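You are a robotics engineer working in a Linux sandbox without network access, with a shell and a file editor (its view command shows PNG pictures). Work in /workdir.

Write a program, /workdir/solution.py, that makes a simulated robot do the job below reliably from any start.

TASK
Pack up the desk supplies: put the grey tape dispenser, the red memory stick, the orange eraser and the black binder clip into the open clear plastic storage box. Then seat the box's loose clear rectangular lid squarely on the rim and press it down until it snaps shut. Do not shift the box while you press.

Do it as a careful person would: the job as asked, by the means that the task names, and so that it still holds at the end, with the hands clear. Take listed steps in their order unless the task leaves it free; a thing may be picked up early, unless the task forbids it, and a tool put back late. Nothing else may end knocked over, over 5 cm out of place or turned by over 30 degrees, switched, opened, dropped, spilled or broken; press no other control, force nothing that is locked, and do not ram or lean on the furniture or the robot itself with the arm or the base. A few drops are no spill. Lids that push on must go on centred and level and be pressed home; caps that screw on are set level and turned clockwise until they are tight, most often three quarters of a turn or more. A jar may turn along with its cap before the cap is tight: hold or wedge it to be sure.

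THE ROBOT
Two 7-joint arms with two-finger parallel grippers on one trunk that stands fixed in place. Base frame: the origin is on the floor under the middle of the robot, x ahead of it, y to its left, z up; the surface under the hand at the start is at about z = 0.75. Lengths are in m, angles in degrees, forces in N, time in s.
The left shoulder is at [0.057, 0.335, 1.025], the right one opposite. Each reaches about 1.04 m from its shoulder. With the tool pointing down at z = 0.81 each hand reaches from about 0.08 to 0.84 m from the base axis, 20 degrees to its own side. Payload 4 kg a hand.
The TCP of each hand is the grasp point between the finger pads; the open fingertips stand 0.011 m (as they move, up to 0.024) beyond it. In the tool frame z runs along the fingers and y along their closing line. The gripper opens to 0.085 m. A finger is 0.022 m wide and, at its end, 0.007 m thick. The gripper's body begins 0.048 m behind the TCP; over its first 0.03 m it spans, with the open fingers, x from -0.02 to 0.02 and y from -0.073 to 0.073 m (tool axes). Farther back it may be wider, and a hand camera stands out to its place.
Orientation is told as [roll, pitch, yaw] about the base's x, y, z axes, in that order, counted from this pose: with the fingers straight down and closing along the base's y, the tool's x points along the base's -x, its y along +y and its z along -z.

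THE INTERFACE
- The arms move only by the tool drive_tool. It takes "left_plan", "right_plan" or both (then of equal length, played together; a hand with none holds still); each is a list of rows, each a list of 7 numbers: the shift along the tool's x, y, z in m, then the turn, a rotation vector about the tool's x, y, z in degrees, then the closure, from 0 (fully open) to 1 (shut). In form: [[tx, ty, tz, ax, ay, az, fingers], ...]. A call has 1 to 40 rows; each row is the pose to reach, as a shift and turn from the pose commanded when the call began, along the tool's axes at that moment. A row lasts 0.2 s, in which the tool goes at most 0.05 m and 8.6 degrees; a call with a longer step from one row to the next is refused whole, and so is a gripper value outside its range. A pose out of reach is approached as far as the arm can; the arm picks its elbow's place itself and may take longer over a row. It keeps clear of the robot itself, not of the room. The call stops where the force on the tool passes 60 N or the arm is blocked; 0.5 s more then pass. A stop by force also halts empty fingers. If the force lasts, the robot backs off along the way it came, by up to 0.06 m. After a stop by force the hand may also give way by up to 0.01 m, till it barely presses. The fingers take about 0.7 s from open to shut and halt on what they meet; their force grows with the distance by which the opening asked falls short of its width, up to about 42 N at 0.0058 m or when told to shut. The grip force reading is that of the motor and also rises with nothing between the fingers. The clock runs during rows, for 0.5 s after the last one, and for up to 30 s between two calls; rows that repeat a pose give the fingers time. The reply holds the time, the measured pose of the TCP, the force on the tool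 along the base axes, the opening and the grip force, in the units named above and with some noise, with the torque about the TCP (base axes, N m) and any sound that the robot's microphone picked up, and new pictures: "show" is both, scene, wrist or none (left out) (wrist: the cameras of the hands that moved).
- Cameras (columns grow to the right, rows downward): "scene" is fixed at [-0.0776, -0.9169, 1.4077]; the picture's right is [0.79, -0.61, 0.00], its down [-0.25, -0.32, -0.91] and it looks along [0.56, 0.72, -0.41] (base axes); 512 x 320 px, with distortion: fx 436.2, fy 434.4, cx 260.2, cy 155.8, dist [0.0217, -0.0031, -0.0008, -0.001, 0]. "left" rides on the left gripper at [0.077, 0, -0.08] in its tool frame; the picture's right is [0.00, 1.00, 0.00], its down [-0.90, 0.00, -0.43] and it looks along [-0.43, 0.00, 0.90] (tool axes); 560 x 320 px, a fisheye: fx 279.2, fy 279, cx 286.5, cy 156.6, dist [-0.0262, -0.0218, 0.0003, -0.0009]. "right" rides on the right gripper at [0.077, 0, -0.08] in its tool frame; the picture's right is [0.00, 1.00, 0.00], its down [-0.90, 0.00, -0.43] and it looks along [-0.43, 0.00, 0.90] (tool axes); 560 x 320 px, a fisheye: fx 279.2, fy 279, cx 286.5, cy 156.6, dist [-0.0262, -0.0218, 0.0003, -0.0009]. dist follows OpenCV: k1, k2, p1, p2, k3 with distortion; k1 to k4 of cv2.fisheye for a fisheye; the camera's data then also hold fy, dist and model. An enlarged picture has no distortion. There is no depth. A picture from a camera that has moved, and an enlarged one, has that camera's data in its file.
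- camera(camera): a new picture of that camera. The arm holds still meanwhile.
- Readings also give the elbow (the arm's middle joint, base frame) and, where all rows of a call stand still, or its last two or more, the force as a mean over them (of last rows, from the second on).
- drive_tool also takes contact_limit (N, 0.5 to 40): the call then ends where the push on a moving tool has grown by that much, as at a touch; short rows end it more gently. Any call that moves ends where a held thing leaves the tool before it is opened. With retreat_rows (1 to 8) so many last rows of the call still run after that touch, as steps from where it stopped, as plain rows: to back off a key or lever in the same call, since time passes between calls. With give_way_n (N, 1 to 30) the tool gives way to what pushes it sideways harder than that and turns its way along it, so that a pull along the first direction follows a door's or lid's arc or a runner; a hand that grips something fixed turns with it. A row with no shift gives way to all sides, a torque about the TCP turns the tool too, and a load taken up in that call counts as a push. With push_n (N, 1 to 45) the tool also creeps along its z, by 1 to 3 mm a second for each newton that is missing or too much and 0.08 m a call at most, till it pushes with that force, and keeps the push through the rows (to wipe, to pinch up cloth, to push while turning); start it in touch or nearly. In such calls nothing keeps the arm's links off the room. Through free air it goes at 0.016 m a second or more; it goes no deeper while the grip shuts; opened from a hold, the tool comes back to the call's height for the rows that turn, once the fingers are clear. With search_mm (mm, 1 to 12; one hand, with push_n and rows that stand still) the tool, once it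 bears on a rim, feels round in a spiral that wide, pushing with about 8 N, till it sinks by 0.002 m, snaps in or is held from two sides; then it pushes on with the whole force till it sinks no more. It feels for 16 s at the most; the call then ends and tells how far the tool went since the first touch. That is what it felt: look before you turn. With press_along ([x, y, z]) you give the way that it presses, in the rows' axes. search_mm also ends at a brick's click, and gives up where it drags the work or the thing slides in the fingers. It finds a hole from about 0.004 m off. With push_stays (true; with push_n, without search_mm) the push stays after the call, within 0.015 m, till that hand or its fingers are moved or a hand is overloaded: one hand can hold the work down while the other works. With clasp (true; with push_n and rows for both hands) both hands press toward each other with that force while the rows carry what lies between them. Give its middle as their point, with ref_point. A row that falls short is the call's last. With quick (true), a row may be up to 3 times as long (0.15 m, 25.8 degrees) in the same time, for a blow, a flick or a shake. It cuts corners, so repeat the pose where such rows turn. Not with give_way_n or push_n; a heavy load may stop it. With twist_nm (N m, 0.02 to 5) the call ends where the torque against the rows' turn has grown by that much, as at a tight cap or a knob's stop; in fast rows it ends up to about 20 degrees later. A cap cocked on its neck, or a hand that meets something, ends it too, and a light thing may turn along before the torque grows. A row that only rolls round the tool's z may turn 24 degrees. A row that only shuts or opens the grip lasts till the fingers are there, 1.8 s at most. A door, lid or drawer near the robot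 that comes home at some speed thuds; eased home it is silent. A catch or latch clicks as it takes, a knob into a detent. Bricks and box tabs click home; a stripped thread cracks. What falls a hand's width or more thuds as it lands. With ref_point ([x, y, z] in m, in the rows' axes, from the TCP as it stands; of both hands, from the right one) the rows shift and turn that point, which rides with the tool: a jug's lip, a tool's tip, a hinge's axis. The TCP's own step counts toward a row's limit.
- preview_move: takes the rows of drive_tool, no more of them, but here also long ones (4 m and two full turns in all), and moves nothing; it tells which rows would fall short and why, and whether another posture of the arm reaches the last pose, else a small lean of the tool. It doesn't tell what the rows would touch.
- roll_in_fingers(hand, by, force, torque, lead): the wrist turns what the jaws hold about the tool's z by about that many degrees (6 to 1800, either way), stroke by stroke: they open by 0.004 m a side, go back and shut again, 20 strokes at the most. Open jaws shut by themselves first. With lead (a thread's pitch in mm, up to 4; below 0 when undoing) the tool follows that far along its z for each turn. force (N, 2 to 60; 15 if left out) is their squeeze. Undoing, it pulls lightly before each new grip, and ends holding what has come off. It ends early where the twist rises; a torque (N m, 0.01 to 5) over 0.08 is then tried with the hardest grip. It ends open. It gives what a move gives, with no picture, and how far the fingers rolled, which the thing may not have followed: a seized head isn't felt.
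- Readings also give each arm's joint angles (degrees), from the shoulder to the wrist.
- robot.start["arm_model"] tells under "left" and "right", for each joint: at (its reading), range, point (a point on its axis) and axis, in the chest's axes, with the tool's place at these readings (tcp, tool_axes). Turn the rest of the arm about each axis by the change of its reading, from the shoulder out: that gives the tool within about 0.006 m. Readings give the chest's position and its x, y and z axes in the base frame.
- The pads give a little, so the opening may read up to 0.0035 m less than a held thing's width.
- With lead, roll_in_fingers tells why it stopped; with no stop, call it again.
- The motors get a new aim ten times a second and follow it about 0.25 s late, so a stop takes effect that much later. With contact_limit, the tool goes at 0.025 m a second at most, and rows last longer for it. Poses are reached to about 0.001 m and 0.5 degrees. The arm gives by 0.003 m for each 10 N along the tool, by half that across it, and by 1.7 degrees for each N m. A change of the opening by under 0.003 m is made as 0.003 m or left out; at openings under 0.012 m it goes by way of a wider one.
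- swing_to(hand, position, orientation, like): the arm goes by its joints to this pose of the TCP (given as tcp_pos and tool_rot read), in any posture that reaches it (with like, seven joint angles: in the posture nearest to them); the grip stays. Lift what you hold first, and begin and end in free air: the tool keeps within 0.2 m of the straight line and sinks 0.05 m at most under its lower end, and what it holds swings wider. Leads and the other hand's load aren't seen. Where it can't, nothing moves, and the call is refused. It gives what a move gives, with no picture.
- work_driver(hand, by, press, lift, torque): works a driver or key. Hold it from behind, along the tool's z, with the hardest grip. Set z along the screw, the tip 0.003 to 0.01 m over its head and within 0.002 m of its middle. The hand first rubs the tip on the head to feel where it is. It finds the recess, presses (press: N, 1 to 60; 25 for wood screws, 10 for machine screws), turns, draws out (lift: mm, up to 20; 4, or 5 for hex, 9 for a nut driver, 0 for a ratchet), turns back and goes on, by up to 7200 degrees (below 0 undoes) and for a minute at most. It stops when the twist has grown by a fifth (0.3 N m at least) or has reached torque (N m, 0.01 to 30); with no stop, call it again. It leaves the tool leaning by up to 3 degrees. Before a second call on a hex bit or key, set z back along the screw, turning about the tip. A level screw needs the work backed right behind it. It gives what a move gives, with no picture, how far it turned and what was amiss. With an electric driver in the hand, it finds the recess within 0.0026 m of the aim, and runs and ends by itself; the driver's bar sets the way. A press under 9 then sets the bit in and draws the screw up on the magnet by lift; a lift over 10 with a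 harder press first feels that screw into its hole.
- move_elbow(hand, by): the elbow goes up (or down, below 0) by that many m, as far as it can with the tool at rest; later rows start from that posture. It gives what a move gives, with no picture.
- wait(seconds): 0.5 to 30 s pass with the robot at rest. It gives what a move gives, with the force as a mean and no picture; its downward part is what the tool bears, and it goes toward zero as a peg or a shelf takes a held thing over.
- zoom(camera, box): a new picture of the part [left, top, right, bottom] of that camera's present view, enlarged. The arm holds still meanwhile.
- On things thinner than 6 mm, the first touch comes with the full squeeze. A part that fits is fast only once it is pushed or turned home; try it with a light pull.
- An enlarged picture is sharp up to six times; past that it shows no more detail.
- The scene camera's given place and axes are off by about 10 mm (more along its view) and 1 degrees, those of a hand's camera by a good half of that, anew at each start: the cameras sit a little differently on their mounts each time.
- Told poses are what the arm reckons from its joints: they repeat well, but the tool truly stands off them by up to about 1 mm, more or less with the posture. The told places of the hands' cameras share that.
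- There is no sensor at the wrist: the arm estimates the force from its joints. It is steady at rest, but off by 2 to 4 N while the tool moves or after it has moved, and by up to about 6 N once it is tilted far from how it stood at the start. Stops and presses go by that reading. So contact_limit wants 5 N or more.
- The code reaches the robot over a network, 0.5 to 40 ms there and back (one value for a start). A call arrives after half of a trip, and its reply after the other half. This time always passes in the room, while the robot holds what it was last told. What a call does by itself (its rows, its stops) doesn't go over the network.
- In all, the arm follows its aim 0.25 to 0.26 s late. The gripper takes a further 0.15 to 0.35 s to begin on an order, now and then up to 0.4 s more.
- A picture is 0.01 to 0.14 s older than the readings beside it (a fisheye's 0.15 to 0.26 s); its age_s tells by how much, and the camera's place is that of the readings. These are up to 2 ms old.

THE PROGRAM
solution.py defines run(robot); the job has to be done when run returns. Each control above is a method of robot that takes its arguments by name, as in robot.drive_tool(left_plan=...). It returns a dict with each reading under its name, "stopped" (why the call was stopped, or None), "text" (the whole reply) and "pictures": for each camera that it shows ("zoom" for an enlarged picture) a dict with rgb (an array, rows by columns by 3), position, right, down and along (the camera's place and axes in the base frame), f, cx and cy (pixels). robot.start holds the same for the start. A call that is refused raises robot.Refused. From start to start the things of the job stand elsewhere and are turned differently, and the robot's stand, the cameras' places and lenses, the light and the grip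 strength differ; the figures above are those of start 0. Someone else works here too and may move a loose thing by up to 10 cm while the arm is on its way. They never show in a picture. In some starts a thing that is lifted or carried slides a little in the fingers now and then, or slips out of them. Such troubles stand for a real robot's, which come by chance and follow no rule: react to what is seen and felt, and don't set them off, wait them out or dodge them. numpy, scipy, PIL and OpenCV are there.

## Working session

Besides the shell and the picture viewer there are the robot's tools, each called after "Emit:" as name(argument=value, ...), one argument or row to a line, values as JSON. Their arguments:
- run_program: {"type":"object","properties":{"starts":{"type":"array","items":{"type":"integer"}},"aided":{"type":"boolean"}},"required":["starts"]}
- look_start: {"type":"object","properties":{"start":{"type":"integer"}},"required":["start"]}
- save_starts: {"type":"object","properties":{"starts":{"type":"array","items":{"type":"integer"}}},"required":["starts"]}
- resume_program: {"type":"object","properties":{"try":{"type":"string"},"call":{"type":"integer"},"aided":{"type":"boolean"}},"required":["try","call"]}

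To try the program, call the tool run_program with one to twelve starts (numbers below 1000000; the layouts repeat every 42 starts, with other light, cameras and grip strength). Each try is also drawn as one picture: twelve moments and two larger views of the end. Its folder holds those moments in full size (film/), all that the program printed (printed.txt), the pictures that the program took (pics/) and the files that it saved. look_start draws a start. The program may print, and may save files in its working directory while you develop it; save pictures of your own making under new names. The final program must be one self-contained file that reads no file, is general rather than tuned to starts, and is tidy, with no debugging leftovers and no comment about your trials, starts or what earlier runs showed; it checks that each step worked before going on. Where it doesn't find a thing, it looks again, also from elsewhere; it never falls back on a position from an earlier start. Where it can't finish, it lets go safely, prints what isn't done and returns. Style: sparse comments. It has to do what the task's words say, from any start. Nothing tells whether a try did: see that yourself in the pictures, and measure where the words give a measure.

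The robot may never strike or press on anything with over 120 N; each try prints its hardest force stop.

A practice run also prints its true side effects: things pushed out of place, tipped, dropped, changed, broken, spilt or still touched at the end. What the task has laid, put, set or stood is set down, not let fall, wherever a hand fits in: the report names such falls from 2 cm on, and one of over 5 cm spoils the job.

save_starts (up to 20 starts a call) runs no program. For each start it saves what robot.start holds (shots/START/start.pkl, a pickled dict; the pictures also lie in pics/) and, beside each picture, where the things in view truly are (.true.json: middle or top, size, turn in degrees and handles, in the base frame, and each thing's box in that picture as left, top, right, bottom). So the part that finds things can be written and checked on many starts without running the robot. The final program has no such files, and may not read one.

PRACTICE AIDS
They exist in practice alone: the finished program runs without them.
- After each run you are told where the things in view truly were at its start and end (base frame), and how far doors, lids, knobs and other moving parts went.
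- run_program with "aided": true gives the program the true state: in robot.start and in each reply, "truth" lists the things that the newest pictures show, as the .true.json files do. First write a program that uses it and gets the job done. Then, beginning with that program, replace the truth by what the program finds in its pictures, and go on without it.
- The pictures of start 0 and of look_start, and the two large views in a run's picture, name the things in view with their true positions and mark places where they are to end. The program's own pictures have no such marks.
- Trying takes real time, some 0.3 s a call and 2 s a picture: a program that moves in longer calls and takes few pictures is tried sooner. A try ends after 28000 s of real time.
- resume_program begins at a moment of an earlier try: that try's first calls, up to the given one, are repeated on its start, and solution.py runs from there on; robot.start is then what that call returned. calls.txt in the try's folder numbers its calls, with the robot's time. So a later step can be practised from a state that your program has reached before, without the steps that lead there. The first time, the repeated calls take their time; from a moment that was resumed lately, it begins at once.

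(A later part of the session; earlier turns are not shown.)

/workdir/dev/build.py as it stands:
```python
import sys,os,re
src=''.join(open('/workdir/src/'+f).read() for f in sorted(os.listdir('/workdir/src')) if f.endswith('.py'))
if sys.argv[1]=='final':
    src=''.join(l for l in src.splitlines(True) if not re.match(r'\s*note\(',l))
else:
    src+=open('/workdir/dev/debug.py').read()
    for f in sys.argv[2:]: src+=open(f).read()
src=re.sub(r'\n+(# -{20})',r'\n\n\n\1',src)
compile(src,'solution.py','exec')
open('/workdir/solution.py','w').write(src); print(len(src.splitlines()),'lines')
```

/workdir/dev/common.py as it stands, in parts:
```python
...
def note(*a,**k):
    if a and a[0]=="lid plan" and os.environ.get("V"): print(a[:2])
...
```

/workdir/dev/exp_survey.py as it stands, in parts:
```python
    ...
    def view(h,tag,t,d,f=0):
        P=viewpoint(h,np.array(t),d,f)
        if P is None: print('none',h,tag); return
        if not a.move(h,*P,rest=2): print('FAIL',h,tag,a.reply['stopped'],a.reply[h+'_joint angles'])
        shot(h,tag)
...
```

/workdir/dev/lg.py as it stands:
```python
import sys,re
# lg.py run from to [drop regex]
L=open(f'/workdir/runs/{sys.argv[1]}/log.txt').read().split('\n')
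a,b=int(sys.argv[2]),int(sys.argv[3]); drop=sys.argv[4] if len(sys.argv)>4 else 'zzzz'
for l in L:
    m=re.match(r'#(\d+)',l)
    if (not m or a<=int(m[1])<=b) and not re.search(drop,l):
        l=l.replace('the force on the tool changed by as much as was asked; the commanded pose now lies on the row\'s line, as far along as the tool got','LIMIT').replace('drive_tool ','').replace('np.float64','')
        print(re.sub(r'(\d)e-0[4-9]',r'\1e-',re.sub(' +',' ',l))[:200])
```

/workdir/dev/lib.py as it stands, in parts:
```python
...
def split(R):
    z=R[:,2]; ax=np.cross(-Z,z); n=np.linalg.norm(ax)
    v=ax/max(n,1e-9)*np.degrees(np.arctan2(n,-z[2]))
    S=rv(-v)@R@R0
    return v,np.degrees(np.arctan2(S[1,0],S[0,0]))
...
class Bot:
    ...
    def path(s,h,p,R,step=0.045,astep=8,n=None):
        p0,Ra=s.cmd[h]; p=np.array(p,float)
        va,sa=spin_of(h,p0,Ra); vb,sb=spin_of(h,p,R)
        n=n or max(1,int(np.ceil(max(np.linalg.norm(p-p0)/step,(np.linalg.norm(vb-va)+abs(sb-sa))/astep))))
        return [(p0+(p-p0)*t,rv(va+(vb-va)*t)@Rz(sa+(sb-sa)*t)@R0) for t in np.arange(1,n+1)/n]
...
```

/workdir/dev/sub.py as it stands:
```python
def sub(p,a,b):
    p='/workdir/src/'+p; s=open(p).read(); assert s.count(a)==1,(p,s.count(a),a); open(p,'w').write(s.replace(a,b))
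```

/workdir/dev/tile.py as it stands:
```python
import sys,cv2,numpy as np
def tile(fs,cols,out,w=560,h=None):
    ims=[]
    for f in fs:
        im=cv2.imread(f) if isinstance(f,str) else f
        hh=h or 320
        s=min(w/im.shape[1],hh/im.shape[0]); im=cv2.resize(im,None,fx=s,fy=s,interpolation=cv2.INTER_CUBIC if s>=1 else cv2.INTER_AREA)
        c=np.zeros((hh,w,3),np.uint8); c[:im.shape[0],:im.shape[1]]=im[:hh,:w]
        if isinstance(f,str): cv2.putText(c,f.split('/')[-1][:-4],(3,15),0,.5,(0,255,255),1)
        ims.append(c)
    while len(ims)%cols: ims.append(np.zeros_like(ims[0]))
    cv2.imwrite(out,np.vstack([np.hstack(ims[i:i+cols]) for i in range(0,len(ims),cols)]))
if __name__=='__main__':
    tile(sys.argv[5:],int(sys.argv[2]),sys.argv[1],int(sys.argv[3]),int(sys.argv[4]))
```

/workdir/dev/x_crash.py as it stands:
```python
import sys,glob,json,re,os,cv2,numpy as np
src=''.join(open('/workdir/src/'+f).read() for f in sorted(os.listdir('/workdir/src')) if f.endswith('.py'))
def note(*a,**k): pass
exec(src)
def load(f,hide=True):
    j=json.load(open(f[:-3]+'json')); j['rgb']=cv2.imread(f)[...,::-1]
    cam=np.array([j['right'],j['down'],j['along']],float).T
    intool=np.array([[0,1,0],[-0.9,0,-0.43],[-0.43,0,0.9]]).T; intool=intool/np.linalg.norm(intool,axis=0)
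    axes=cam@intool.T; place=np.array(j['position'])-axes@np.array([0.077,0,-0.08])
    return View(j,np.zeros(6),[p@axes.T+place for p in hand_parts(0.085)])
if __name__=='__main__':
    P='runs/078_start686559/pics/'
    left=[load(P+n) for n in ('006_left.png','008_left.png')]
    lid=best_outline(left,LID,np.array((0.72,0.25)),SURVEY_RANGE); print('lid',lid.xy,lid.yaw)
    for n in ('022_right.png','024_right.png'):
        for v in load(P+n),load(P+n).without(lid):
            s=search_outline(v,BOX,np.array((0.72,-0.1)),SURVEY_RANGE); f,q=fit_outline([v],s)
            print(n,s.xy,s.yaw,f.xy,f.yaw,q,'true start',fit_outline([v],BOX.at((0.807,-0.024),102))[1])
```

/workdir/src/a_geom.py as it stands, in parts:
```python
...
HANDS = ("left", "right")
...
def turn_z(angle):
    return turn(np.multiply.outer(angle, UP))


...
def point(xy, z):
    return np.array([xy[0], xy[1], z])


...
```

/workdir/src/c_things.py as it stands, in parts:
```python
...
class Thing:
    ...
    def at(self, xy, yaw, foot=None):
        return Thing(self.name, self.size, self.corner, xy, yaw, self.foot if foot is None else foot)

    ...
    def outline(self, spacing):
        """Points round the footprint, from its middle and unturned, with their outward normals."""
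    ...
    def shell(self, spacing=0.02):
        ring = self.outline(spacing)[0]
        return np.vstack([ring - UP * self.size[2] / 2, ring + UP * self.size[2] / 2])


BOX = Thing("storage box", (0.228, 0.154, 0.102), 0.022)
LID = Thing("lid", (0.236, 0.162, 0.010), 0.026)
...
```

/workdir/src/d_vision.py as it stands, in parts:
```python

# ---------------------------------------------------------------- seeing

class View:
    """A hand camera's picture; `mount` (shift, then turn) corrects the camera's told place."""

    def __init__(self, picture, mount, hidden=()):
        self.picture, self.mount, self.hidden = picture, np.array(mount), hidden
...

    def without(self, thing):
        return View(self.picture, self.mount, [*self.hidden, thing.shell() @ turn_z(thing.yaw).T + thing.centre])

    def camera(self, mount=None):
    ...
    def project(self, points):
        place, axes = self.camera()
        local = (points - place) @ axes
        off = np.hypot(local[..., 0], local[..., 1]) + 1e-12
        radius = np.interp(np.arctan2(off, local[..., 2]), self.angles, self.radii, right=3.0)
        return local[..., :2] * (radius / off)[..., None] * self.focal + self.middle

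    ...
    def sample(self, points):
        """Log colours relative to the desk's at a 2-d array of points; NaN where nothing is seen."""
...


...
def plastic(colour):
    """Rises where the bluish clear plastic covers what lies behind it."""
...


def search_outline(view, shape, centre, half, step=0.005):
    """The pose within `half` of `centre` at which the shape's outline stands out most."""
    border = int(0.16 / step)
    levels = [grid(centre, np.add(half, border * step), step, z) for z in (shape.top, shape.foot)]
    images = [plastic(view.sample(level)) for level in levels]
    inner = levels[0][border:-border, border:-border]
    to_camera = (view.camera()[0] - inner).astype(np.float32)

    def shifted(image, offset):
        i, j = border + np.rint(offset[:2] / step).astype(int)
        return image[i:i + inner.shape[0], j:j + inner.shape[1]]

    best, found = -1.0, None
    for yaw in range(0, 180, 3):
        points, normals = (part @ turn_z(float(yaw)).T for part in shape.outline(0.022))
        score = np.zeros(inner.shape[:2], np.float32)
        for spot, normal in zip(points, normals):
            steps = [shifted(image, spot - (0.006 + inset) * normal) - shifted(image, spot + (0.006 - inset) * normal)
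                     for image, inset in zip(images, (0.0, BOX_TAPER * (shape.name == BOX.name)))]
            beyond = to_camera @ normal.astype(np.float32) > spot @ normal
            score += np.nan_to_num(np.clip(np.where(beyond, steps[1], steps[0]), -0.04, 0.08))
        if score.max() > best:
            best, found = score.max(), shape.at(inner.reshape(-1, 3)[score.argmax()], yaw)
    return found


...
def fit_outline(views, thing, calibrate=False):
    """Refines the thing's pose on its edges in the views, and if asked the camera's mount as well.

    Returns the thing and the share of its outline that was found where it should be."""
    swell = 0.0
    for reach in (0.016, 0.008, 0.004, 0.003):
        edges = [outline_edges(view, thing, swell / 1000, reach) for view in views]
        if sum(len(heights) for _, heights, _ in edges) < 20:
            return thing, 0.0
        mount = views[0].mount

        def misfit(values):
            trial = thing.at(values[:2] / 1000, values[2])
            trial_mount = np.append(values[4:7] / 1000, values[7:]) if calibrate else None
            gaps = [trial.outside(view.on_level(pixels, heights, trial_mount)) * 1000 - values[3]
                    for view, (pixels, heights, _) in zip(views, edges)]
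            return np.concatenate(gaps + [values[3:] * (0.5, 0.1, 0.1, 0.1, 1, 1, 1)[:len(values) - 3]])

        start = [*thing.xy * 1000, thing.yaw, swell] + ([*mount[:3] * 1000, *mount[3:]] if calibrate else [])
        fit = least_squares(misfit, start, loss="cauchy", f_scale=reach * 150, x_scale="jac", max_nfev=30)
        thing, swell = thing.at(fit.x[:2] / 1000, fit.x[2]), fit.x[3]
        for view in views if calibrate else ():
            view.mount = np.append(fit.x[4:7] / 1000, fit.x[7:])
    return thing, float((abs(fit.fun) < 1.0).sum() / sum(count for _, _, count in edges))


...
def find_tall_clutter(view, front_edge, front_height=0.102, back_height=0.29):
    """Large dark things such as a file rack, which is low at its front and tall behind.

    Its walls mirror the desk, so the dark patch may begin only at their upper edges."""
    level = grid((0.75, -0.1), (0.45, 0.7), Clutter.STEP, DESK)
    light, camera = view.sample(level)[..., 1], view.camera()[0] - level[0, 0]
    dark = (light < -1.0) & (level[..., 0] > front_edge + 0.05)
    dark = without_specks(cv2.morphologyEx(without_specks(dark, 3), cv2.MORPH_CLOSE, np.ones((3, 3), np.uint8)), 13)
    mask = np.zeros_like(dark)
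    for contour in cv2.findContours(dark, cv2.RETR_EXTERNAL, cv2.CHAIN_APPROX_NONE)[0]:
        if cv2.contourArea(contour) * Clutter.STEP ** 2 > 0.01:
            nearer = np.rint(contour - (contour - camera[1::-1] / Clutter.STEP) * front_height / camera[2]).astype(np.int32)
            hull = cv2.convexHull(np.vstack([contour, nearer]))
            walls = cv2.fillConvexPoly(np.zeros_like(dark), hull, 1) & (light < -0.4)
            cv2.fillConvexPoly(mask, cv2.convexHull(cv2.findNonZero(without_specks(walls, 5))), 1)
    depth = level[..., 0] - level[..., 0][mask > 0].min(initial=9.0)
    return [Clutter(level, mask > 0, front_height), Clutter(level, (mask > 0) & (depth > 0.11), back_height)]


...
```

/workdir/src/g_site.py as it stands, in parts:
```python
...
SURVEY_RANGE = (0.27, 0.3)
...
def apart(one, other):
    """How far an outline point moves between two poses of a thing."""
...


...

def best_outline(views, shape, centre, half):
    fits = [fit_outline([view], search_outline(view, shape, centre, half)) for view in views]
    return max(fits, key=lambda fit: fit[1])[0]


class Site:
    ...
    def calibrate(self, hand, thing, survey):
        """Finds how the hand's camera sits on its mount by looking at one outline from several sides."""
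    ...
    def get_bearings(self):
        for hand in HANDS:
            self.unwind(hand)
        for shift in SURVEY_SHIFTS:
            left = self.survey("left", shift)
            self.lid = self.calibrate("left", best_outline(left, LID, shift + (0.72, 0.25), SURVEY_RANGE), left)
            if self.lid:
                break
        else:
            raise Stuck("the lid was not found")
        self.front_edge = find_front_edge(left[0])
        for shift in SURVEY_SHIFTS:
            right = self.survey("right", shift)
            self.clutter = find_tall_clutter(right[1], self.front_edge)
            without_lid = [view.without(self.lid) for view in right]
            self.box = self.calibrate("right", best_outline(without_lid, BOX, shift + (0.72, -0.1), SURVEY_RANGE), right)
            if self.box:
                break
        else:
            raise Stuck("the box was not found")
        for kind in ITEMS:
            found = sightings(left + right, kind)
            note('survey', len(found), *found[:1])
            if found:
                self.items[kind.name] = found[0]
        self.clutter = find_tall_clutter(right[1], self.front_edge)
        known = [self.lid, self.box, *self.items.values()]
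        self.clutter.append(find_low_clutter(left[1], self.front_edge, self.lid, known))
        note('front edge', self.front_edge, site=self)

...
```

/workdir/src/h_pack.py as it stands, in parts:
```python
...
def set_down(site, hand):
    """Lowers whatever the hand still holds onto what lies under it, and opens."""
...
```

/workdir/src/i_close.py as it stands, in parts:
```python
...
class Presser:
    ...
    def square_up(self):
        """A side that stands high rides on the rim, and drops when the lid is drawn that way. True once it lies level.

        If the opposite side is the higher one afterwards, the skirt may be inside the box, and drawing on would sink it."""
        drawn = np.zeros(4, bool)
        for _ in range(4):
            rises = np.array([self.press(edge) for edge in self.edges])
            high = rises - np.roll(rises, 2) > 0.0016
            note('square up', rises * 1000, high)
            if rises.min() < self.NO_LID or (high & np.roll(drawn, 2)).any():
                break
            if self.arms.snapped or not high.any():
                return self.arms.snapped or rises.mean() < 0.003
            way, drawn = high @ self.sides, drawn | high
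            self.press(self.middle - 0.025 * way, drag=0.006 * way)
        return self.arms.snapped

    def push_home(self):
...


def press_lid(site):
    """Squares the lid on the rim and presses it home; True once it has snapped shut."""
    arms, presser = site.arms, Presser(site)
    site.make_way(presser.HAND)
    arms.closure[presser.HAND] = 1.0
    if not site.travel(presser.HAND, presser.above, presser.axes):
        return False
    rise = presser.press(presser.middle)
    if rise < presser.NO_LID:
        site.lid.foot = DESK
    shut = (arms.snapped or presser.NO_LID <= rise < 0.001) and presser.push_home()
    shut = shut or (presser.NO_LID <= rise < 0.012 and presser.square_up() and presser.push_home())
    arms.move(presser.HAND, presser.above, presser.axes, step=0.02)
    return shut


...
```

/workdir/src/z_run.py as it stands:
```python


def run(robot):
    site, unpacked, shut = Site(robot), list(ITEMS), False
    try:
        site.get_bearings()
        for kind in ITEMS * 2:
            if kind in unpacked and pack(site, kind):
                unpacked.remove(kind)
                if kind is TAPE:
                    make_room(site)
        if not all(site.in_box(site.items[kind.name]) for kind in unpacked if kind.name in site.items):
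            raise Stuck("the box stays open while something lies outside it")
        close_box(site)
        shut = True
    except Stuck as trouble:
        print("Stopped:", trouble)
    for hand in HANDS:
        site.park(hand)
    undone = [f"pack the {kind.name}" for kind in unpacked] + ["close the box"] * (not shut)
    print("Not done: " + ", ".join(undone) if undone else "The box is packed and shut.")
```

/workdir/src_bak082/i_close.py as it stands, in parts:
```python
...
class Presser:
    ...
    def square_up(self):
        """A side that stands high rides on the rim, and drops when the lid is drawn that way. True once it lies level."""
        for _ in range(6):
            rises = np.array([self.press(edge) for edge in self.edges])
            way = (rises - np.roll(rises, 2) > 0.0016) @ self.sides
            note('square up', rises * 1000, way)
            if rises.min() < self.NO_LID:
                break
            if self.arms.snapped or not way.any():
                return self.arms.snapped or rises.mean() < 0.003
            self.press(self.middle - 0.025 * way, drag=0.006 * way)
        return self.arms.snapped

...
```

```bash
cd /workdir; PYTHONPATH=dev python - <<'E'
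from sub import sub
sub('i_close.py','''        If the opposite side is the higher one afterwards, the skirt may be inside the box, and drawing on would sink it."""
        drawn = np.zeros(4, bool)
        for _ in range(4):
''','''        A lid that slopes with no side raised has its skirt inside the box, and drawing it would sink it further."""
        for _ in range(4):
''')
sub('i_close.py','''            high = rises - np.roll(rises, 2) > 0.0016
            note('square up', rises * 1000, high)
            if rises.min() < self.NO_LID or (high & np.roll(drawn, 2)).any():
                break
            if self.arms.snapped or not high.any():
                return self.arms.snapped or rises.mean() < 0.003
            way, drawn = high @ self.sides, drawn | high
''','''            way = (rises - np.roll(rises, 2) > 0.0016) @ self.sides
            note('square up', rises * 1000, way)
            if self.arms.snapped or not way.any():
                return self.arms.snapped or abs(rises.mean()) < 0.003
            if rises.min() < self.NO_LID or rises.max() < 0.0015:
                break
''')
sub('i_close.py','''    shut = (arms.snapped or presser.NO_LID <= rise < 0.001) and presser.push_home()
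    shut = shut or (presser.NO_LID <= rise < 0.012 and presser.square_up() and presser.push_home())
''','''    shut = presser.NO_LID <= rise < 0.012 and (arms.snapped or presser.square_up()) and presser.push_home()
''')
E
sed -n '/^class Presser/,$p' src/i_close.py; ls -d runs/0*/ | wc -l; ls runs/078_start686559/pics | head -50; ls shots | wc -l
```

```text
class Presser:
    """The right hand's shut fingertips on the lid as it lies on the box."""

    HAND, FEEL, GIVE_PER_NEWTON, NO_LID = "right", 5.0, 0.001, -0.005

    def __init__(self, site):
        self.arms = site.arms
        self.sides = heading(site.box.yaw + np.arange(0.0, 360, 90))
        middle = point(site.box.xy, SEATED_FOOT + LID.size[2])
        spots = np.vstack([middle, middle + self.sides * np.array([[0.075], [0.05], [0.075], [0.05]])])
        _, _, (self.middle, *self.edges), self.above, self.axes = best_touch(self.HAND, spots, 0.0, site.clutter)

    def press(self, spot, force=FEEL, drag=None):
        """Pushes straight down, draws the lid along if asked, and tells how far above its seat it stands there."""
        arms, hand = self.arms, self.HAND
        arms.move(hand, spot + 0.014 * UP, self.axes, step=0.02, contact_limit=GUARD)
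        arms.move(hand, spot - (0.002 + self.GIVE_PER_NEWTON * force) * UP, step=0.002, contact_limit=force)
        touch = arms.pose(hand)[0]
        note('pressed', force, touch - spot, arms.force(hand), arms.snapped)
        if drag is not None:
            arms.move(hand, touch - 0.009 * UP, step=0.003)
            arms.move(hand, touch - 0.009 * UP + drag, step=0.001, rest=1)
            note('slid', arms.pose(hand)[0] - touch, arms.force(hand))
        arms.move(hand, point(arms.aim[hand][0], spot[2] + 0.016), step=0.01)
        return touch[2] - spot[2]

    def square_up(self):
        """A side that stands high rides on the rim, and drops when the lid is drawn that way. True once it lies level.

        A lid that slopes with no side raised has its skirt inside the box, and drawing it would sink it further."""
        for _ in range(4):
            rises = np.array([self.press(edge) for edge in self.edges])
            way = (rises - np.roll(rises, 2) > 0.0016) @ self.sides
            note('square up', rises * 1000, way)
            if self.arms.snapped or not way.any():
                return self.arms.snapped or abs(rises.mean()) < 0.003
            if rises.min() < self.NO_LID or rises.max() < 0.0015:
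                break
            self.press(self.middle - 0.025 * way, drag=0.006 * way)
        return self.arms.snapped

    def push_home(self):
        return any(self.press(self.middle, force) < 0.005 and self.arms.snapped for force in (20, 38))


def press_lid(site):
    """Squares the lid on the rim and presses it home; True once it has snapped shut."""
    arms, presser = site.arms, Presser(site)
    site.make_way(presser.HAND)
    arms.closure[presser.HAND] = 1.0
    if not site.travel(presser.HAND, presser.above, presser.axes):
        return False
    rise = presser.press(presser.middle)
    if rise < presser.NO_LID:
        site.lid.foot = DESK
    shut = presser.NO_LID <= rise < 0.012 and (arms.snapped or presser.square_up()) and presser.push_home()
    arms.move(presser.HAND, presser.above, presser.axes, step=0.02)
    return shut


def close_box(site):
    """A lid that doesn't snap goes back to the desk, so that the box can be seen anew."""
    site.arms.snapped, way_back = False, None
    for _ in range(14):
        if site.lid.foot == DESK:
            site.locate_box()
        site.locate_lid()
        on_desk = site.lid.foot == DESK
        step = plan_lid(site.lid, site.box, site.clutter, site.front_edge, site.failed) if on_desk else way_back
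        if step is None:
            raise Stuck("the lid can't be brought onto the box")
        target, clasp = step
        if on_desk:
            way_back = clasp and (site.lid, clasp)
        if clasp is None:
            slide_lid(site, target)
        else:
            move_lid(site, target, *clasp)
        if site.lid.foot > DESK and apart(site.lid, site.box) < 0.03 and press_lid(site):
            return
    raise Stuck("the lid did not snap shut")
291
000_left.json
000_left.png
000_right.json
000_right.png
000_scene.json
000_scene.png
006_left.json
006_left.png
008_left.json
008_left.png
011_left.json
011_left.png
013_left.json
013_left.png
016_left.json
016_left.png
018_left.json
018_left.png
022_right.json
022_right.png
024_right.json
024_right.png
027_right.json
027_right.png
029_right.json
029_right.png
032_right.json
032_right.png
034_right.json
034_right.png
30
```

```bash
cd /workdir; cat > dev/x_cand.py <<'E'
import sys; sys.path.insert(0,'dev')
from x_crash import *
from multiprocessing import Pool
import pickle
truth={}
for d in sorted(glob.glob('/workdir/runs/0[3-9]*')):
    if not os.path.exists(d+'/log.txt'): continue
    L=open(d+'/log.txt').read()
    l=re.findall(r'calibrated left <lid ([-\d.]+),([-\d.]+),([-\d]+)',L); b=re.findall(r'calibrated right <storag ([-\d.]+),([-\d.]+),([-\d]+)',L)
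    if l and b: truth[int(d.split('start')[1])%42]=([float(x) for x in l[-1]],[float(x) for x in b[-1]])
def job(d):
    n=int(d.split('start')[1])
    l,b=truth[n%42]; lid=LID.at(l[:2],l[2]); box=BOX.at(b[:2],b[2])
    R=[load(f) for f in sorted(glob.glob(d+'/pics/*_right.png'))[1:3]]
    Lf=[load(f) for f in sorted(glob.glob(d+'/pics/*_left.png'))[1:3]]
    out=[]
    for v in R:
        m=v.without(lid); s=search_outline(m,BOX,np.array((0.72,-0.1)),SURVEY_RANGE)
        fa,qa=fit_outline([m],s); fb,qb=fit_outline([v],s)
        out.append((apart(fa,box)<0.03,qa,apart(fb,box)<0.03,qb))
    lo=[]
    for v in Lf:
        f,q=fit_outline([v],search_outline(v,LID,np.array((0.72,0.25)),SURVEY_RANGE)); lo.append((apart(f,lid)<0.03,q))
    return n,out,lo
if __name__=='__main__':
    ds={}
    for d in sorted(glob.glob('runs/0[3-9]*')):
        n=int(d.split('start')[1])
        fl=sorted(glob.glob(d+'/pics/*_left.png'))
        if n%42 in truth and len(fl)>7 and int(os.path.basename(fl[1])[:3])<9 and open(d+'/calls.txt').read().split('\n')[0].split()[-1]=='swing_to': ds[n]=d
    print(len(truth),len(ds))
    with Pool(2) as p: res=p.map(job,list(ds.values()))
    pickle.dump(res,open('/tmp/cand.pkl','wb'))
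E
head -3 runs/078_start686559/calls.txt; time OMP_NUM_THREADS=1 python dev/x_cand.py; python - <<'E'
import pickle,numpy as np
res=pickle.load(open('/tmp/cand.pkl','rb'))
def marg(c):
    t=max([q for ok,q in c if ok],default=-1); f=max([q for ok,q in c if not ok],default=0); return t,f
for nm,get in (('A',lambda r:[(o[0],o[1]) for o in r[1]]),('B',lambda r:[(o[2],o[3]) for o in r[1]]),('lid',lambda r:r[2])):
    M=sorted((round(t-f,2),round(t,2),round(f,2),r[0],r[0]%42) for r in res for t,f in [marg(get(r))])
    print(nm,len(M),M[:9])
E
```

```text
1 8.0 s swing_to
2 16.0 s swing_to
3 18.6 s drive_tool
41 178
A 178 [(-1.29, -1, 0.29, 744224, 26), (-1.23, -1, 0.23, 4, 4), (-1.22, -1, 0.22, 62, 20), (-1.2, -1, 0.2, 121, 37), (-1.18, -1, 0.18, 20, 20), (-1.18, -1, 0.18, 230, 20), (-1.08, -1, 0.08, 663760, 34), (-0.22, 0.0, 0.22, 792367, 37), (-0.21, 0.0, 0.21, 365168, 20)]
B 178 [(-1.29, -1, 0.29, 744224, 26), (-1.23, -1, 0.23, 4, 4), (-1.21, -1, 0.21, 62, 20), (-1.2, -1, 0.2, 121, 37), (-1.18, -1, 0.18, 20, 20), (-1.18, -1, 0.18, 230, 20), (-0.21, 0.0, 0.21, 365168, 20), (-0.18, 0.0, 0.18, 39, 39), (-0.14, 0.0, 0.14, 467137, 13)]
lid 178 [(0.32, 0.82, 0.5, 37, 37), (0.37, 0.8, 0.43, 134852, 32), (0.46, 0.75, 0.28, 763939, 1), (0.49, 0.76, 0.27, 57, 15), (0.49, 0.95, 0.46, 116, 32), (0.49, 1.0, 0.51, 20, 20), (0.5, 0.71, 0.21, 499211, 41), (0.5, 0.95, 0.45, 242, 32), (0.52, 0.76, 0.25, 40, 40)]
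real	1m34.453s
user	2m56.923s
sys	0m1.262s
```

```bash
cd /workdir; python - <<'E'
import pickle,numpy as np,sys
sys.path.insert(0,'dev')
from x_cand import truth
res=pickle.load(open('/tmp/cand.pkl','rb'))
def marg(c):
    t=max([q for ok,q in c if ok],default=-1); f=max([q for ok,q in c if not ok],default=0); return t,f
for r in sorted(res,key=lambda r:r[0]%42):
    a=marg([(o[0],o[1]) for o in r[1]]); b=marg([(o[2],o[3]) for o in r[1]])
    if a[0]-a[1]<0.1 or b[0]-b[1]<0.1: print(r[0]%42,r[0],np.round(a,2),np.round(b,2),truth[r[0]%42][1],[(int(o[2]),round(o[3],2)) for o in r[1]])
E
grep -c calibrated runs/0[4-8]*/log.txt | grep -v ':[02]$'
```

```text
4 4 [-1.    0.23] [-1.    0.23] [0.79, -0.051, 41.0] [(0, 0.09), (0, 0.23)]
5 5 [0.  0.2] [0.24 0.2 ] [0.721, -0.04, 149.0] [(1, 0.24), (0, 0.2)]
13 467137 [0.   0.14] [0.   0.14] [0.748, -0.037, 94.0] [(1, 0.0), (0, 0.14)]
20 20 [-1.    0.18] [-1.    0.18] [0.751, 0.008, 2.0] [(0, 0.0), (0, 0.18)]
20 62 [-1.    0.22] [-1.    0.21] [0.751, 0.008, 2.0] [(0, 0.0), (0, 0.21)]
20 365168 [0.   0.21] [0.   0.21] [0.751, 0.008, 2.0] [(1, 0.0), (0, 0.21)]
20 230 [-1.    0.18] [-1.    0.18] [0.751, 0.008, 2.0] [(0, 0.0), (0, 0.18)]
26 26 [0.   0.13] [0.   0.13] [0.732, 0.005, 92.0] [(1, 0.0), (0, 0.13)]
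26 744224 [-1.    0.29] [-1.    0.29] [0.732, 0.005, 92.0] [(0, 0.29), (0, 0.19)]
26 21824 [0.37 0.29] [0.53 0.29] [0.732, 0.005, 92.0] [(0, 0.29), (1, 0.53)]
27 237 [0.3  0.28] [0.53 0.28] [0.808, -0.023, 103.0] [(0, 0.28), (1, 0.53)]
34 118 [0.37 0.28] [0.61 0.28] [0.809, -0.074, 176.0] [(0, 0.28), (1, 0.61)]
34 663760 [-1.    0.08] [0.58 0.  ] [0.809, -0.074, 176.0] [(0, 0.0), (1, 0.58)]
37 121 [-1.   0.2] [-1.   0.2] [0.762, 0.023, 23.0] [(0, 0.0), (0, 0.2)]
37 792367 [0.   0.22] [0.2  0.22] [0.762, 0.023, 23.0] [(1, 0.2), (0, 0.22)]
39 39 [0.   0.18] [0.   0.18] [0.759, -0.05, 113.0] [(1, 0.0), (0, 0.18)]
runs/046_start71/log.txt:3
runs/047_start121/log.txt:3
runs/060_start365168/log.txt:3
runs/062_start230/log.txt:3
runs/063_start230/log.txt:3
```

```bash
cd /workdir; cat > /tmp/v.py <<'E'
import sys; sys.path.insert(0,'dev')
from x_cand import *
from tile import tile
ims=[]
for n in (230,121,744224,467137,4):
    d=sorted(glob.glob(f'runs/0[3-9]*_start{n}'))[-1]
    l,b=truth[n%42]; lid=LID.at(l[:2],l[2]); box=BOX.at(b[:2],b[2])
    for f in sorted(glob.glob(d+'/pics/*_right.png'))[1:3]:
        v=load(f); m=v.without(lid); s=search_outline(m,BOX,np.array((0.72,-0.1)),SURVEY_RANGE)
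        im=cv2.imread(f); im[np.isnan(m.colour[...,0])]//=2
        for t,c in ((box,(0,255,0)),(s,(0,0,255))):
            p=v.project(t.outline(0.01)[0]@turn_z(t.yaw).T+point(t.xy,t.top)); [cv2.circle(im,tuple(map(int,q)),1,c,-1) for q in p]
        ims.append(im)
tile(ims,2,'viz/cand.png',560,320)
E
python /tmp/v.py
```

```text
(no output)
```

View /workdir/viz/cand.png

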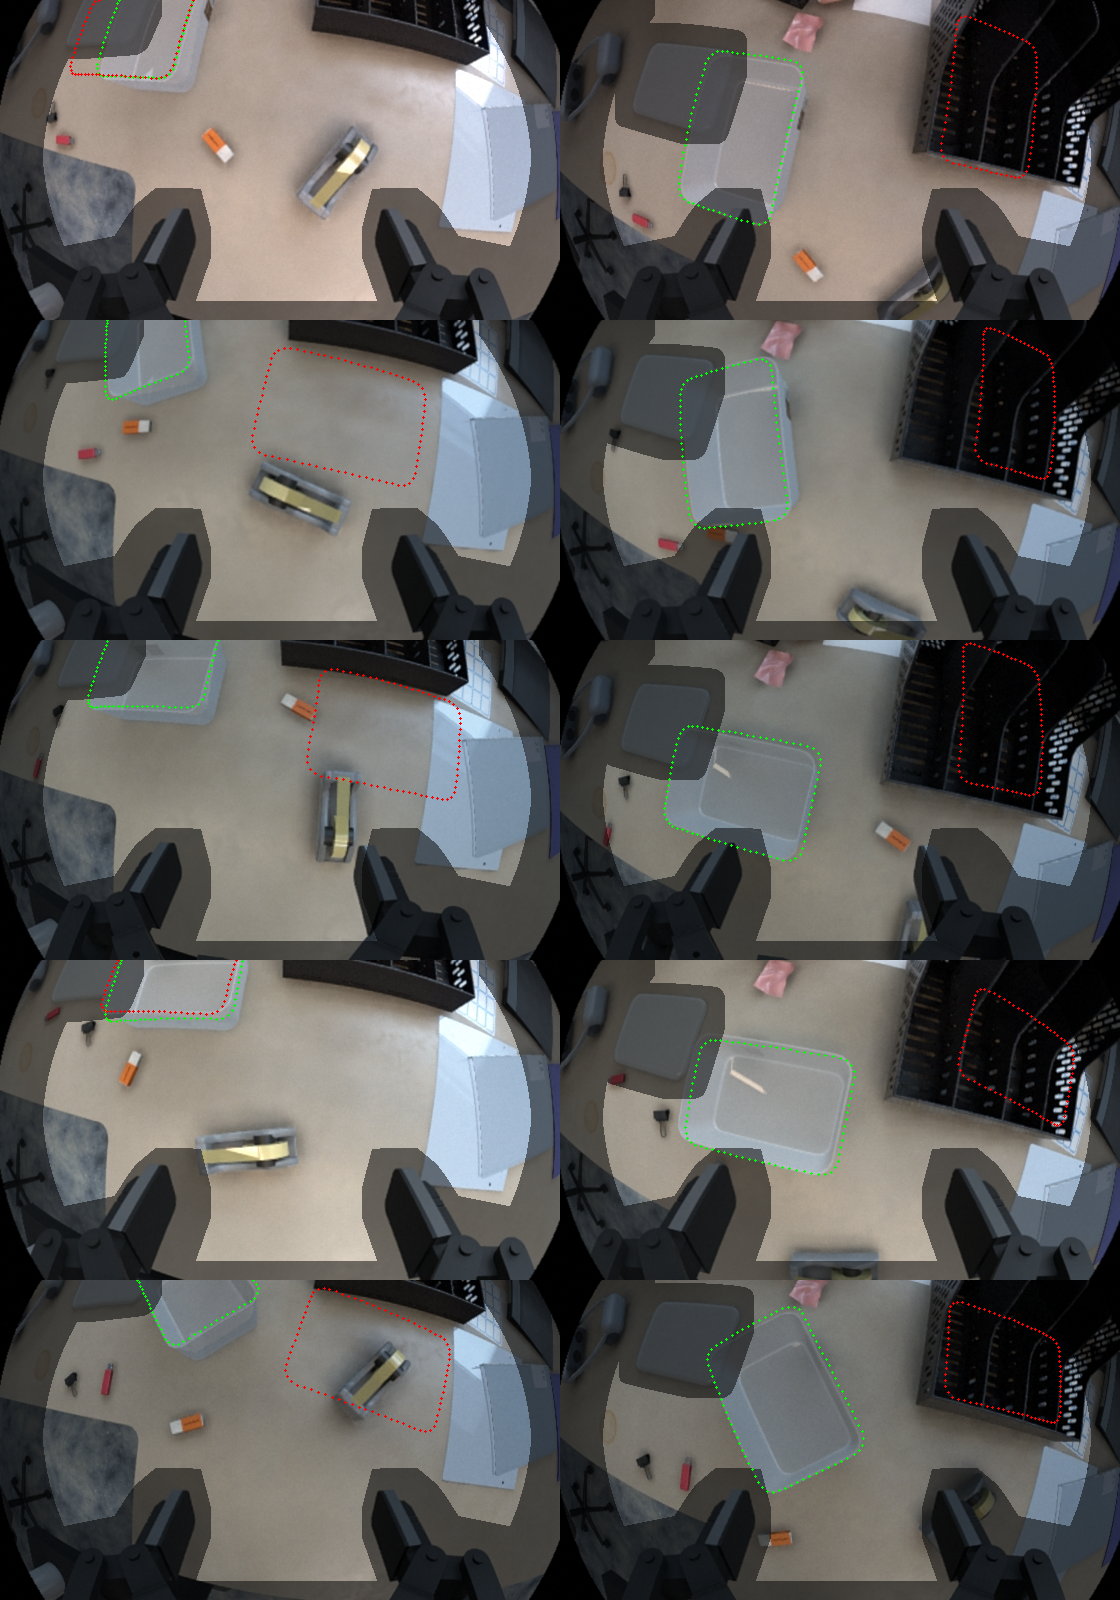

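```bash
cd /workdir; PYTHONPATH=dev python - <<'E'
from sub import sub
sub('d_vision.py','''    images = [plastic(view.sample(level)) for level in levels]
''','''    images = [np.where(colour[..., 1] > DARK, plastic(colour), np.nan) for colour in map(view.sample, levels)]
''')
sub('d_vision.py','''dark = (light < -1.0) & (level''','''dark = (light < DARK) & (level''')
sub('d_vision.py','''# ---------------------------------------------------------------- seeing

''','''# ---------------------------------------------------------------- seeing

DARK = -1.0


''')
E
cat > /tmp/rep.py <<'E'
import pickle,numpy as np,sys
sys.path.insert(0,'dev')
from x_cand import truth
res=pickle.load(open('/tmp/cand.pkl','rb'))
def marg(c):
    t=max([q for ok,q in c if ok],default=-1); f=max([q for ok,q in c if not ok],default=0); return t,f
for r in sorted(res,key=lambda r:r[0]%42):
    a=marg([(o[0],o[1]) for o in r[1]]); b=marg([(o[2],o[3]) for o in r[1]]); l=marg(r[2])
    if a[0]-a[1]<0.1 or b[0]-b[1]<0.15 or l[0]-l[1]<0.3: print(r[0]%42,r[0],np.round(a,2),np.round(b,2),np.round(l,2),[(int(o[2]),round(o[3],2)) for o in r[1]])
print('second view true',sum(r[1][1][2] for r in res),len(res))
E
OMP_NUM_THREADS=1 python dev/x_cand.py; python /tmp/rep.py
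```

```text
41 178
34 663760 [-1.    0.08] [0.58 0.  ] [1.01 0.  ] [(0, 0.0), (1, 0.58)]
35 244517 [0.36 0.26] [0.52 0.26] [0.77 0.  ] [(0, 0.26), (1, 0.52)]
second view true 175 178
```

```bash
cd /workdir; PYTHONPATH=dev python - <<'E'
from sub import sub
sub('d_vision.py','''    def without(self, thing):
        return View(self.picture, self.mount, [*self.hidden, thing.shell() @ turn_z(thing.yaw).T + thing.centre])
''','''    def without(self, things):
        shells = [thing.shell() @ turn_z(thing.yaw).T + thing.centre for thing in things]
        return View(self.picture, self.mount, [*self.hidden, *shells])
''')
sub('d_vision.py','''        thing, swell = thing.at(fit.x[:2] / 1000, fit.x[2]), fit.x[3]
''','''        if np.linalg.norm(fit.x[4:7]) > 50 or np.linalg.norm(fit.x[7:]) > 8:
            return thing, 0.0
        thing, swell = thing.at(fit.x[:2] / 1000, fit.x[2]), fit.x[3]
''')
sub('g_site.py','''def best_outline(views, shape, centre, half):
    fits = [fit_outline([view], search_outline(view, shape, centre, half)) for view in views]
''','''def best_outline(views, shape, centre, half, ignored=()):
    fits = [fit_outline([view], search_outline(view.without(ignored), shape, centre, half)) for view in views]
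''')
sub('g_site.py','''            without_lid = [view.without(self.lid) for view in right]
            self.box = self.calibrate("right", best_outline(without_lid, BOX, shift + (0.72, -0.1), SURVEY_RANGE), right)
''','''            seen = best_outline(right, BOX, shift + (0.72, -0.1), SURVEY_RANGE, [self.lid])
            self.box = self.calibrate("right", seen, right)
''')
sub('z_run.py','''    except Stuck as trouble:
        print("Stopped:", trouble)
    for hand in HANDS:
''','''    except (Stuck, ValueError, cv2.error) as trouble:
        print("Stopped:", trouble)
    for hand in HANDS:
        if len(site.load[hand]):
            set_down(site, hand)
''')
E
sed -i 's/\.without(lid)/.without([lid])/' dev/x_cand.py dev/x_crash.py
cat > /tmp/c.py <<'E'
import sys; sys.path.insert(0,'dev')
from x_crash import *
P='runs/078_start686559/pics/'
right=[load(P+n+'_right.png') for n in ('022','024')]; views=[load(P+n+'_right.png') for n in ('027','029','032','034')]
lid=best_outline([load(P+n) for n in ('006_left.png','008_left.png')],LID,np.array((0.72,0.25)),SURVEY_RANGE)
b=best_outline(right,BOX,np.array((0.72,-0.1)),SURVEY_RANGE,[lid]); print(b.xy,b.yaw)
false=fit_outline([right[0].without([lid])],search_outline(right[0].without([lid]),BOX,np.array((0.72,-0.1)),SURVEY_RANGE))[0]; print(false.xy)
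for g in (false,BOX.at((0.657,-0.384),false.yaw)):
    for v in views+right: v.mount=np.zeros(6)
    t,q=fit_outline(views+right,g,True); print(t.xy,q,views[0].mount, fit_outline(views,t)[1])
E
python /tmp/c.py; grep -h calibrated runs/0[4-8]*/log.txt | python -c "
import sys,re,numpy as np
M=[(float(re.search(r'> (\S+) \[',l)[1]),*map(float,re.search(r'\[(.*)\]',l)[1].split())) for l in sys.stdin]
M=np.array(M); g=M[M[:,0]>0.5]; print(len(M),len(g),np.linalg.norm(g[:,1:4],axis=1).max(),np.linalg.norm(g[:,4:],axis=1).max(), np.sort(M[:,0])[:12])"
```

```text
[ 0.80855753 -0.02504203] 102.4696220116094
[ 0.65960185 -0.39703019]
[ 0.67355587 -0.39945835] 0.0 [-1.39474994e-02  7.90601665e-04  3.61462383e-02  1.70222363e-02
  3.50769894e+00 -2.86367690e+00] 0.08018867924528301
[ 0.66192848 -0.38969215] 0.09276729559748427 [-0.02150306 -0.01798556  0.02465602 -3.44177558  4.63443417 -3.22163927] 0.10141509433962265
165 160 17.47059529609681 1.370425116524066 [0.1297 0.2264 0.2288 0.2335 0.309  0.6675 0.6795 0.6909 0.7455 0.7594
 0.7618 0.7636]
```

```bash
cd /workdir; PYTHONPATH=dev python - <<'E'
from sub import sub
sub('d_vision.py','''        if np.linalg.norm(fit.x[4:7]) > 50 or np.linalg.norm(fit.x[7:]) > 8:
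''','''        if np.linalg.norm(fit.x[4:7]) > MOUNT_PLAY_MM or np.linalg.norm(fit.x[7:]) > MOUNT_PLAY_DEGREES:
''')
sub('d_vision.py','''DARK = -1.0
''','''DARK = -1.0
MOUNT_PLAY_MM, MOUNT_PLAY_DEGREES = 50, 8
''')
E
python dev/build.py dev dev/x_back.py; sed -i 's/site.arms.snapped, way_back = False, None/site.arms.snapped, way_back = False, WAY_BACK/; /src = open(__file__)/d' solution.py
```

```text
1805 lines
```

Emit:
resume_program(
  try="078_start76070",
  call=163,
  aided=true,
)

```text
start 76070: the program ran to its end; ended at 681 s after 127 calls; force stops 0; side effects: none; picture: runs/084_start76070/film.png
truly, at the start (base frame, m): tape dispenser middle [0.542, -0.356, 0.786], turned -161.0 degrees; storage box middle [0.833, -0.086, 0.801], turned 86.0 degrees; memory stick middle [0.539, 0.275, 0.755], turned -128.0 degrees; eraser middle [0.651, -0.04, 0.756], turned -168.0 degrees; binder clip middle [0.558, 0.179, 0.758], turned -3.0 degrees
truly, at the end (base frame, m): tape dispenser middle [0.861, -0.114, 0.79], turned 88.0 degrees; storage box middle [0.832, -0.091, 0.801], turned 89.0 degrees; memory stick middle [0.811, -0.007, 0.759], turned 166.0 degrees; eraser middle [0.8, -0.093, 0.76], turned 175.0 degrees; binder clip middle [0.803, -0.037, 0.762], turned 81.0 degrees; clear report folder cover flap middle [0.643, -0.676, 0.754], turned to -0.0 degrees (shut 0.0, open 180.0); report folder middle [0.643, -0.677, 0.753], turned 90.0 degrees; display headset middle [0.795, 0.584, 0.792], turned -60.0 degrees; display book cover flap middle [0.666, -0.813, 0.768], turned to -0.0 degrees (shut 0.0, open 180.0); display book middle [0.668, -0.812, 0.764], turned -162.0 degrees
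truly, parts that move: stapler arm turns from -22 (shut) to 0 (open) degrees: -22 at the start, -22 to -22 on the way, -22 at the end; clip box lid turns from 0 (shut) to 150 (open) degrees: -0 at the start, -0 to -0 on the way, -0 at the end; clear report folder cover flap turns from 0 (shut) to 180 (open) degrees: -0 at the start, -0 to -0 on the way, -0 at the end; display book cover flap turns from 0 (shut) to 180 (open) degrees: -0 at the start, -0 to -0 on the way, -0 at the end; left cable flap turns from 0 (shut) to 100 (open) degrees: -0 at the start, -0 to -0 on the way, -0 at the end
calls 126 pics 7 cpu 7
```

```bash
cd /workdir; python dev/lg.py 084_start76070 0 999 'WRIST|PREVIEW|LIMIT|stopped in row|stops so far|clasp 0'
```

```text
#2 t386 start <lid 0.836,-0.084,-93 err 0.0,0.0,0.0> <storag 0.829,-0.085,87 err 0.0,0.0,0.0> {'name': 'box lid', 'centre': [0.836, -0.084, 0.85], 'size': [0.236, 0.162, 0.01], 'yaw': -93.0, 'tilt': 0
#5 t391 pressed 5 [-3.32e- 0.000116 -0.00159] [-0.7 -1.3 4.7] False
#8 t399 pressed 5 [-4.68e- 0.000387 -0.00139] [0.9 -0.8 1.5] False
#11 t407 pressed 5 [-0.000581 -0.000165 -0.00279] [0 -1.2 0.7] False
#14 t415 pressed 5 [3.82e- -0.000156 -0.00259] [1.5 0.4 1.6] False
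#17 t423 pressed 5 [0.000714 0.000197 -0.00129] [1 -0.3 1.5] False
#18 t424 square up [-1.39 -2.79 -2.59 -1.29] [0 0 0]
#20 t431 pressed 20 [0.000267 0.000316 -0.00149] [1 0.4 2] False
#23 t433 TRUE memory stick [0.814, 0.0, 0.759] 164 tilt 0 [0.754, 0.765]
#23 t433 TRUE box lid [0.842, -0.084, 0.85] -93 tilt 0 [0.844, 0.856]
#23 t439 pressed 38 [0.00297 0.000616 -0.00139] [-2 0.9 2.6] False
#25 t441 first press False {'name': 'box lid', 'centre': [0.842, -0.084, 0.85], 'size': [0.236, 0.162, 0.01], 'yaw': -93.0, 'tilt': 0, 'foot_top_z': [0.844, 0.856]}
#27 t442 outline right <lid 0.840,-0.087,87 err -2.3,-3.1,0.0> 0.6727
#34 t458 TRUE box lid [0.843, -0.087, 0.883] -93 tilt 2 [0.874, 0.892]
#35 t460 TRUE box lid [0.822, 0.219, 0.884] -90 tilt 2 [0.875, 0.892]
#36 t465 TRUE box lid [0.822, 0.22, 0.765] -90 tilt 2 [0.757, 0.773]
#37 t471 TRUE box lid [0.822, 0.22, 0.755] -90 tilt 0 [0.75, 0.76]
#38 t473 TRUE tape dispenser [0.861, -0.114, 0.79] 88 tilt 0 [0.754, 0.826]
#38 t473 TRUE storage box [0.831, -0.09, 0.801] 88 tilt 0 [0.75, 0.852]
#38 t473 TRUE memory stick [0.812, -0.006, 0.759] 166 tilt 0 [0.754, 0.765]
#38 t473 TRUE eraser [0.8, -0.092, 0.76] 175 tilt 0 [0.754, 0.766]
#38 t473 TRUE binder clip [0.803, -0.036, 0.762] 81 tilt 0 [0.754, 0.771]
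#39 t474 TRUE memory stick [0.81, -0.008, 0.759] 166 tilt 0 [0.754, 0.765]
#42 t483 outline right <storag 0.832,-0.091,89 err 1.3,0.3,0.2> 0.7736
#45 t490 outline left <lid 0.821,0.219,89 err -1.3,-0.0,0.4> 0.8364
#45 t490 lid plan -0.0155 ([0.699 0.175] 89.44 0.7500 None)
#45 t490 slide left 0.0277 [0 18 171]
#47 t494 moved? <lid 0.821,0.219,89 err -1.3,-0.2,0.4> 0.7727 0.7727 0.0003
#49 t501 touch [0.000786 -0.000424 -0.000326] [-1 2.8 6.1]
#51 t502 TRUE box lid [0.701, 0.175, 0.755] -91 tilt 0 [0.75, 0.76]
#55 t512 outline right <storag 0.833,-0.091,89 err 1.6,0.4,0.1> 0.7642
#58 t519 outline left <lid 0.700,0.174,89 err -1.4,-0.6,0.4> 0.8455
#58 t519 lid plan -0.0098 ([0.833 -0.0906] 89.09 0.8460 ((-34.7 0.2720 0.0220 0) {'left': (42.0), 'right': (24.0)}))
#61 t529 moved? <lid 0.699,0.175,89 err -1.8,0.1,0.3> 0.3364 0.3636 0.0009
#65 t537 TRUE box lid [0.701, 0.176, 0.886] -90 tilt 0 [0.88, 0.892]
#66 t540 TRUE box lid [0.836, -0.09, 0.887] -91 tilt 1 [0.88, 0.893]
#67 t545 TRUE box lid [0.836, -0.089, 0.863] -90 tilt 0 [0.858, 0.869]
#68 t546 TRUE box lid [0.836, -0.09, 0.857] -91 tilt 1 [0.85, 0.863]
#74 t563 pressed 5 [0.000925 0.000922 0.00521] [1.4 -0.5 1.4] False
#77 t570 pressed 5 [-0.000473 -0.000569 0.00321] [1.3 0.1 0.4] False
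#80 t576 pressed 5 [-0.000382 2.32e- 0.00591] [-0.5 -0.3 0.7] False
#83 t583 pressed 5 [-7.79e- 0.000112 0.00601] [0.5 0.3 1.3] False
#86 t591 pressed 5 [0.000631 1.99e- 0.00301] [0.8 0.1 1.3] False
#87 t592 square up [3.21 5.91 6.01 3.01] [-1.02 -0.984 0]
#89 t596 pressed 5 [2.86e- -0.000376 0.00361] [0.8 0.5 1] False
#91 t597 TRUE box lid [0.834, -0.092, 0.853] -91 tilt 3 [0.844, 0.862]
#91 t600 slid [-0.0049 -0.0034 -0.0026] [2.4 2.6 6.5]
#94 t606 pressed 5 [2.7e- 0.000531 0.00291] [0.6 -0.9 0.9] False
#97 t613 pressed 5 [-0.000782 0.000123 0.00461] [-0.2 0.4 1.3] False
#100 t621 pressed 5 [0.000322 -0.000188 0.00211] [1.6 1 -0.1] False
#103 t629 pressed 5 [-0.000369 0.00032 -9.18e-] [0.7 0.4 0.7] False
#104 t630 square up [2.91 4.61 2.11 -0.0918] [-1 0.016 0]
#106 t634 pressed 5 [-7.22e- -0.000479 0.00111] [0.7 -0.8 0.5] False
#108 t635 TRUE box lid [0.832, -0.092, 0.854] -91 tilt 2 [0.846, 0.862]
#108 t637 slid [-0.0037 0.0001 0.0006] [2.7 0.2 7.5]
#109 t637 TRUE box lid [0.83, -0.091, 0.851] -91 tilt 0 [0.846, 0.856]
#109 t638 SAYS heard: snap (r [0.847 -0.0932 0.898] [1.4 0.8 -0.7] [9 59 -20 49 24 42 -11])
#111 t645 pressed 5 [-0.000473 -0.000669 -0.000292] [0.8 0.9 1] True
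#114 t652 pressed 5 [-0.000882 0.000223 8.16e-] [1.6 0.9 1.4] True
#117 t660 pressed 5 [0.000222 0.000512 8.16e-] [1.8 -0.4 1.6] True
#120 t668 pressed 5 [0.000131 0.00012 8.16e-] [0.4 0 0] True
#121 t669 square up [-0.292 0.00816 0.00816 0.00816] [0 0 0]
#123 t676 pressed 20 [0.000425 -0.000178 -9.18e-] [0.6 0.5 2.9] True
#999 t0 FINAL box lid [0.831, -0.091, 0.851] -91.0 0 [0.846, 0.856]
#999 t0 FINAL storage box [0.832, -0.091, 0.801] 89.0 0 [0.75, 0.852]
```

```bash
cd /workdir; python dev/build.py dev; cat dev/summ.py | head -30
```

```text
1781 lines
import json,glob,pickle
for s in range(30):
    T={}
    for f in glob.glob(f'shots/{s}/pics/*.true.json'):
        for t in json.load(open(f))['things']: T[t['name']]=t
    d=pickle.load(open(f'shots/{s}/start.pkl','rb'))
    print(s,d['left_tcp_pos'],d['right_tcp_pos'],d['chest position'],d['pictures']['scene']['position'])
    for k in sorted(T):
        t=T[k]; print('   ',k,t['centre'],t['size'],t['yaw'],t['tilt'],t['foot_top_z'],{a:b for a,b in t.items() if a not in('name','centre','size','yaw','tilt','foot_top_z','box')})
```

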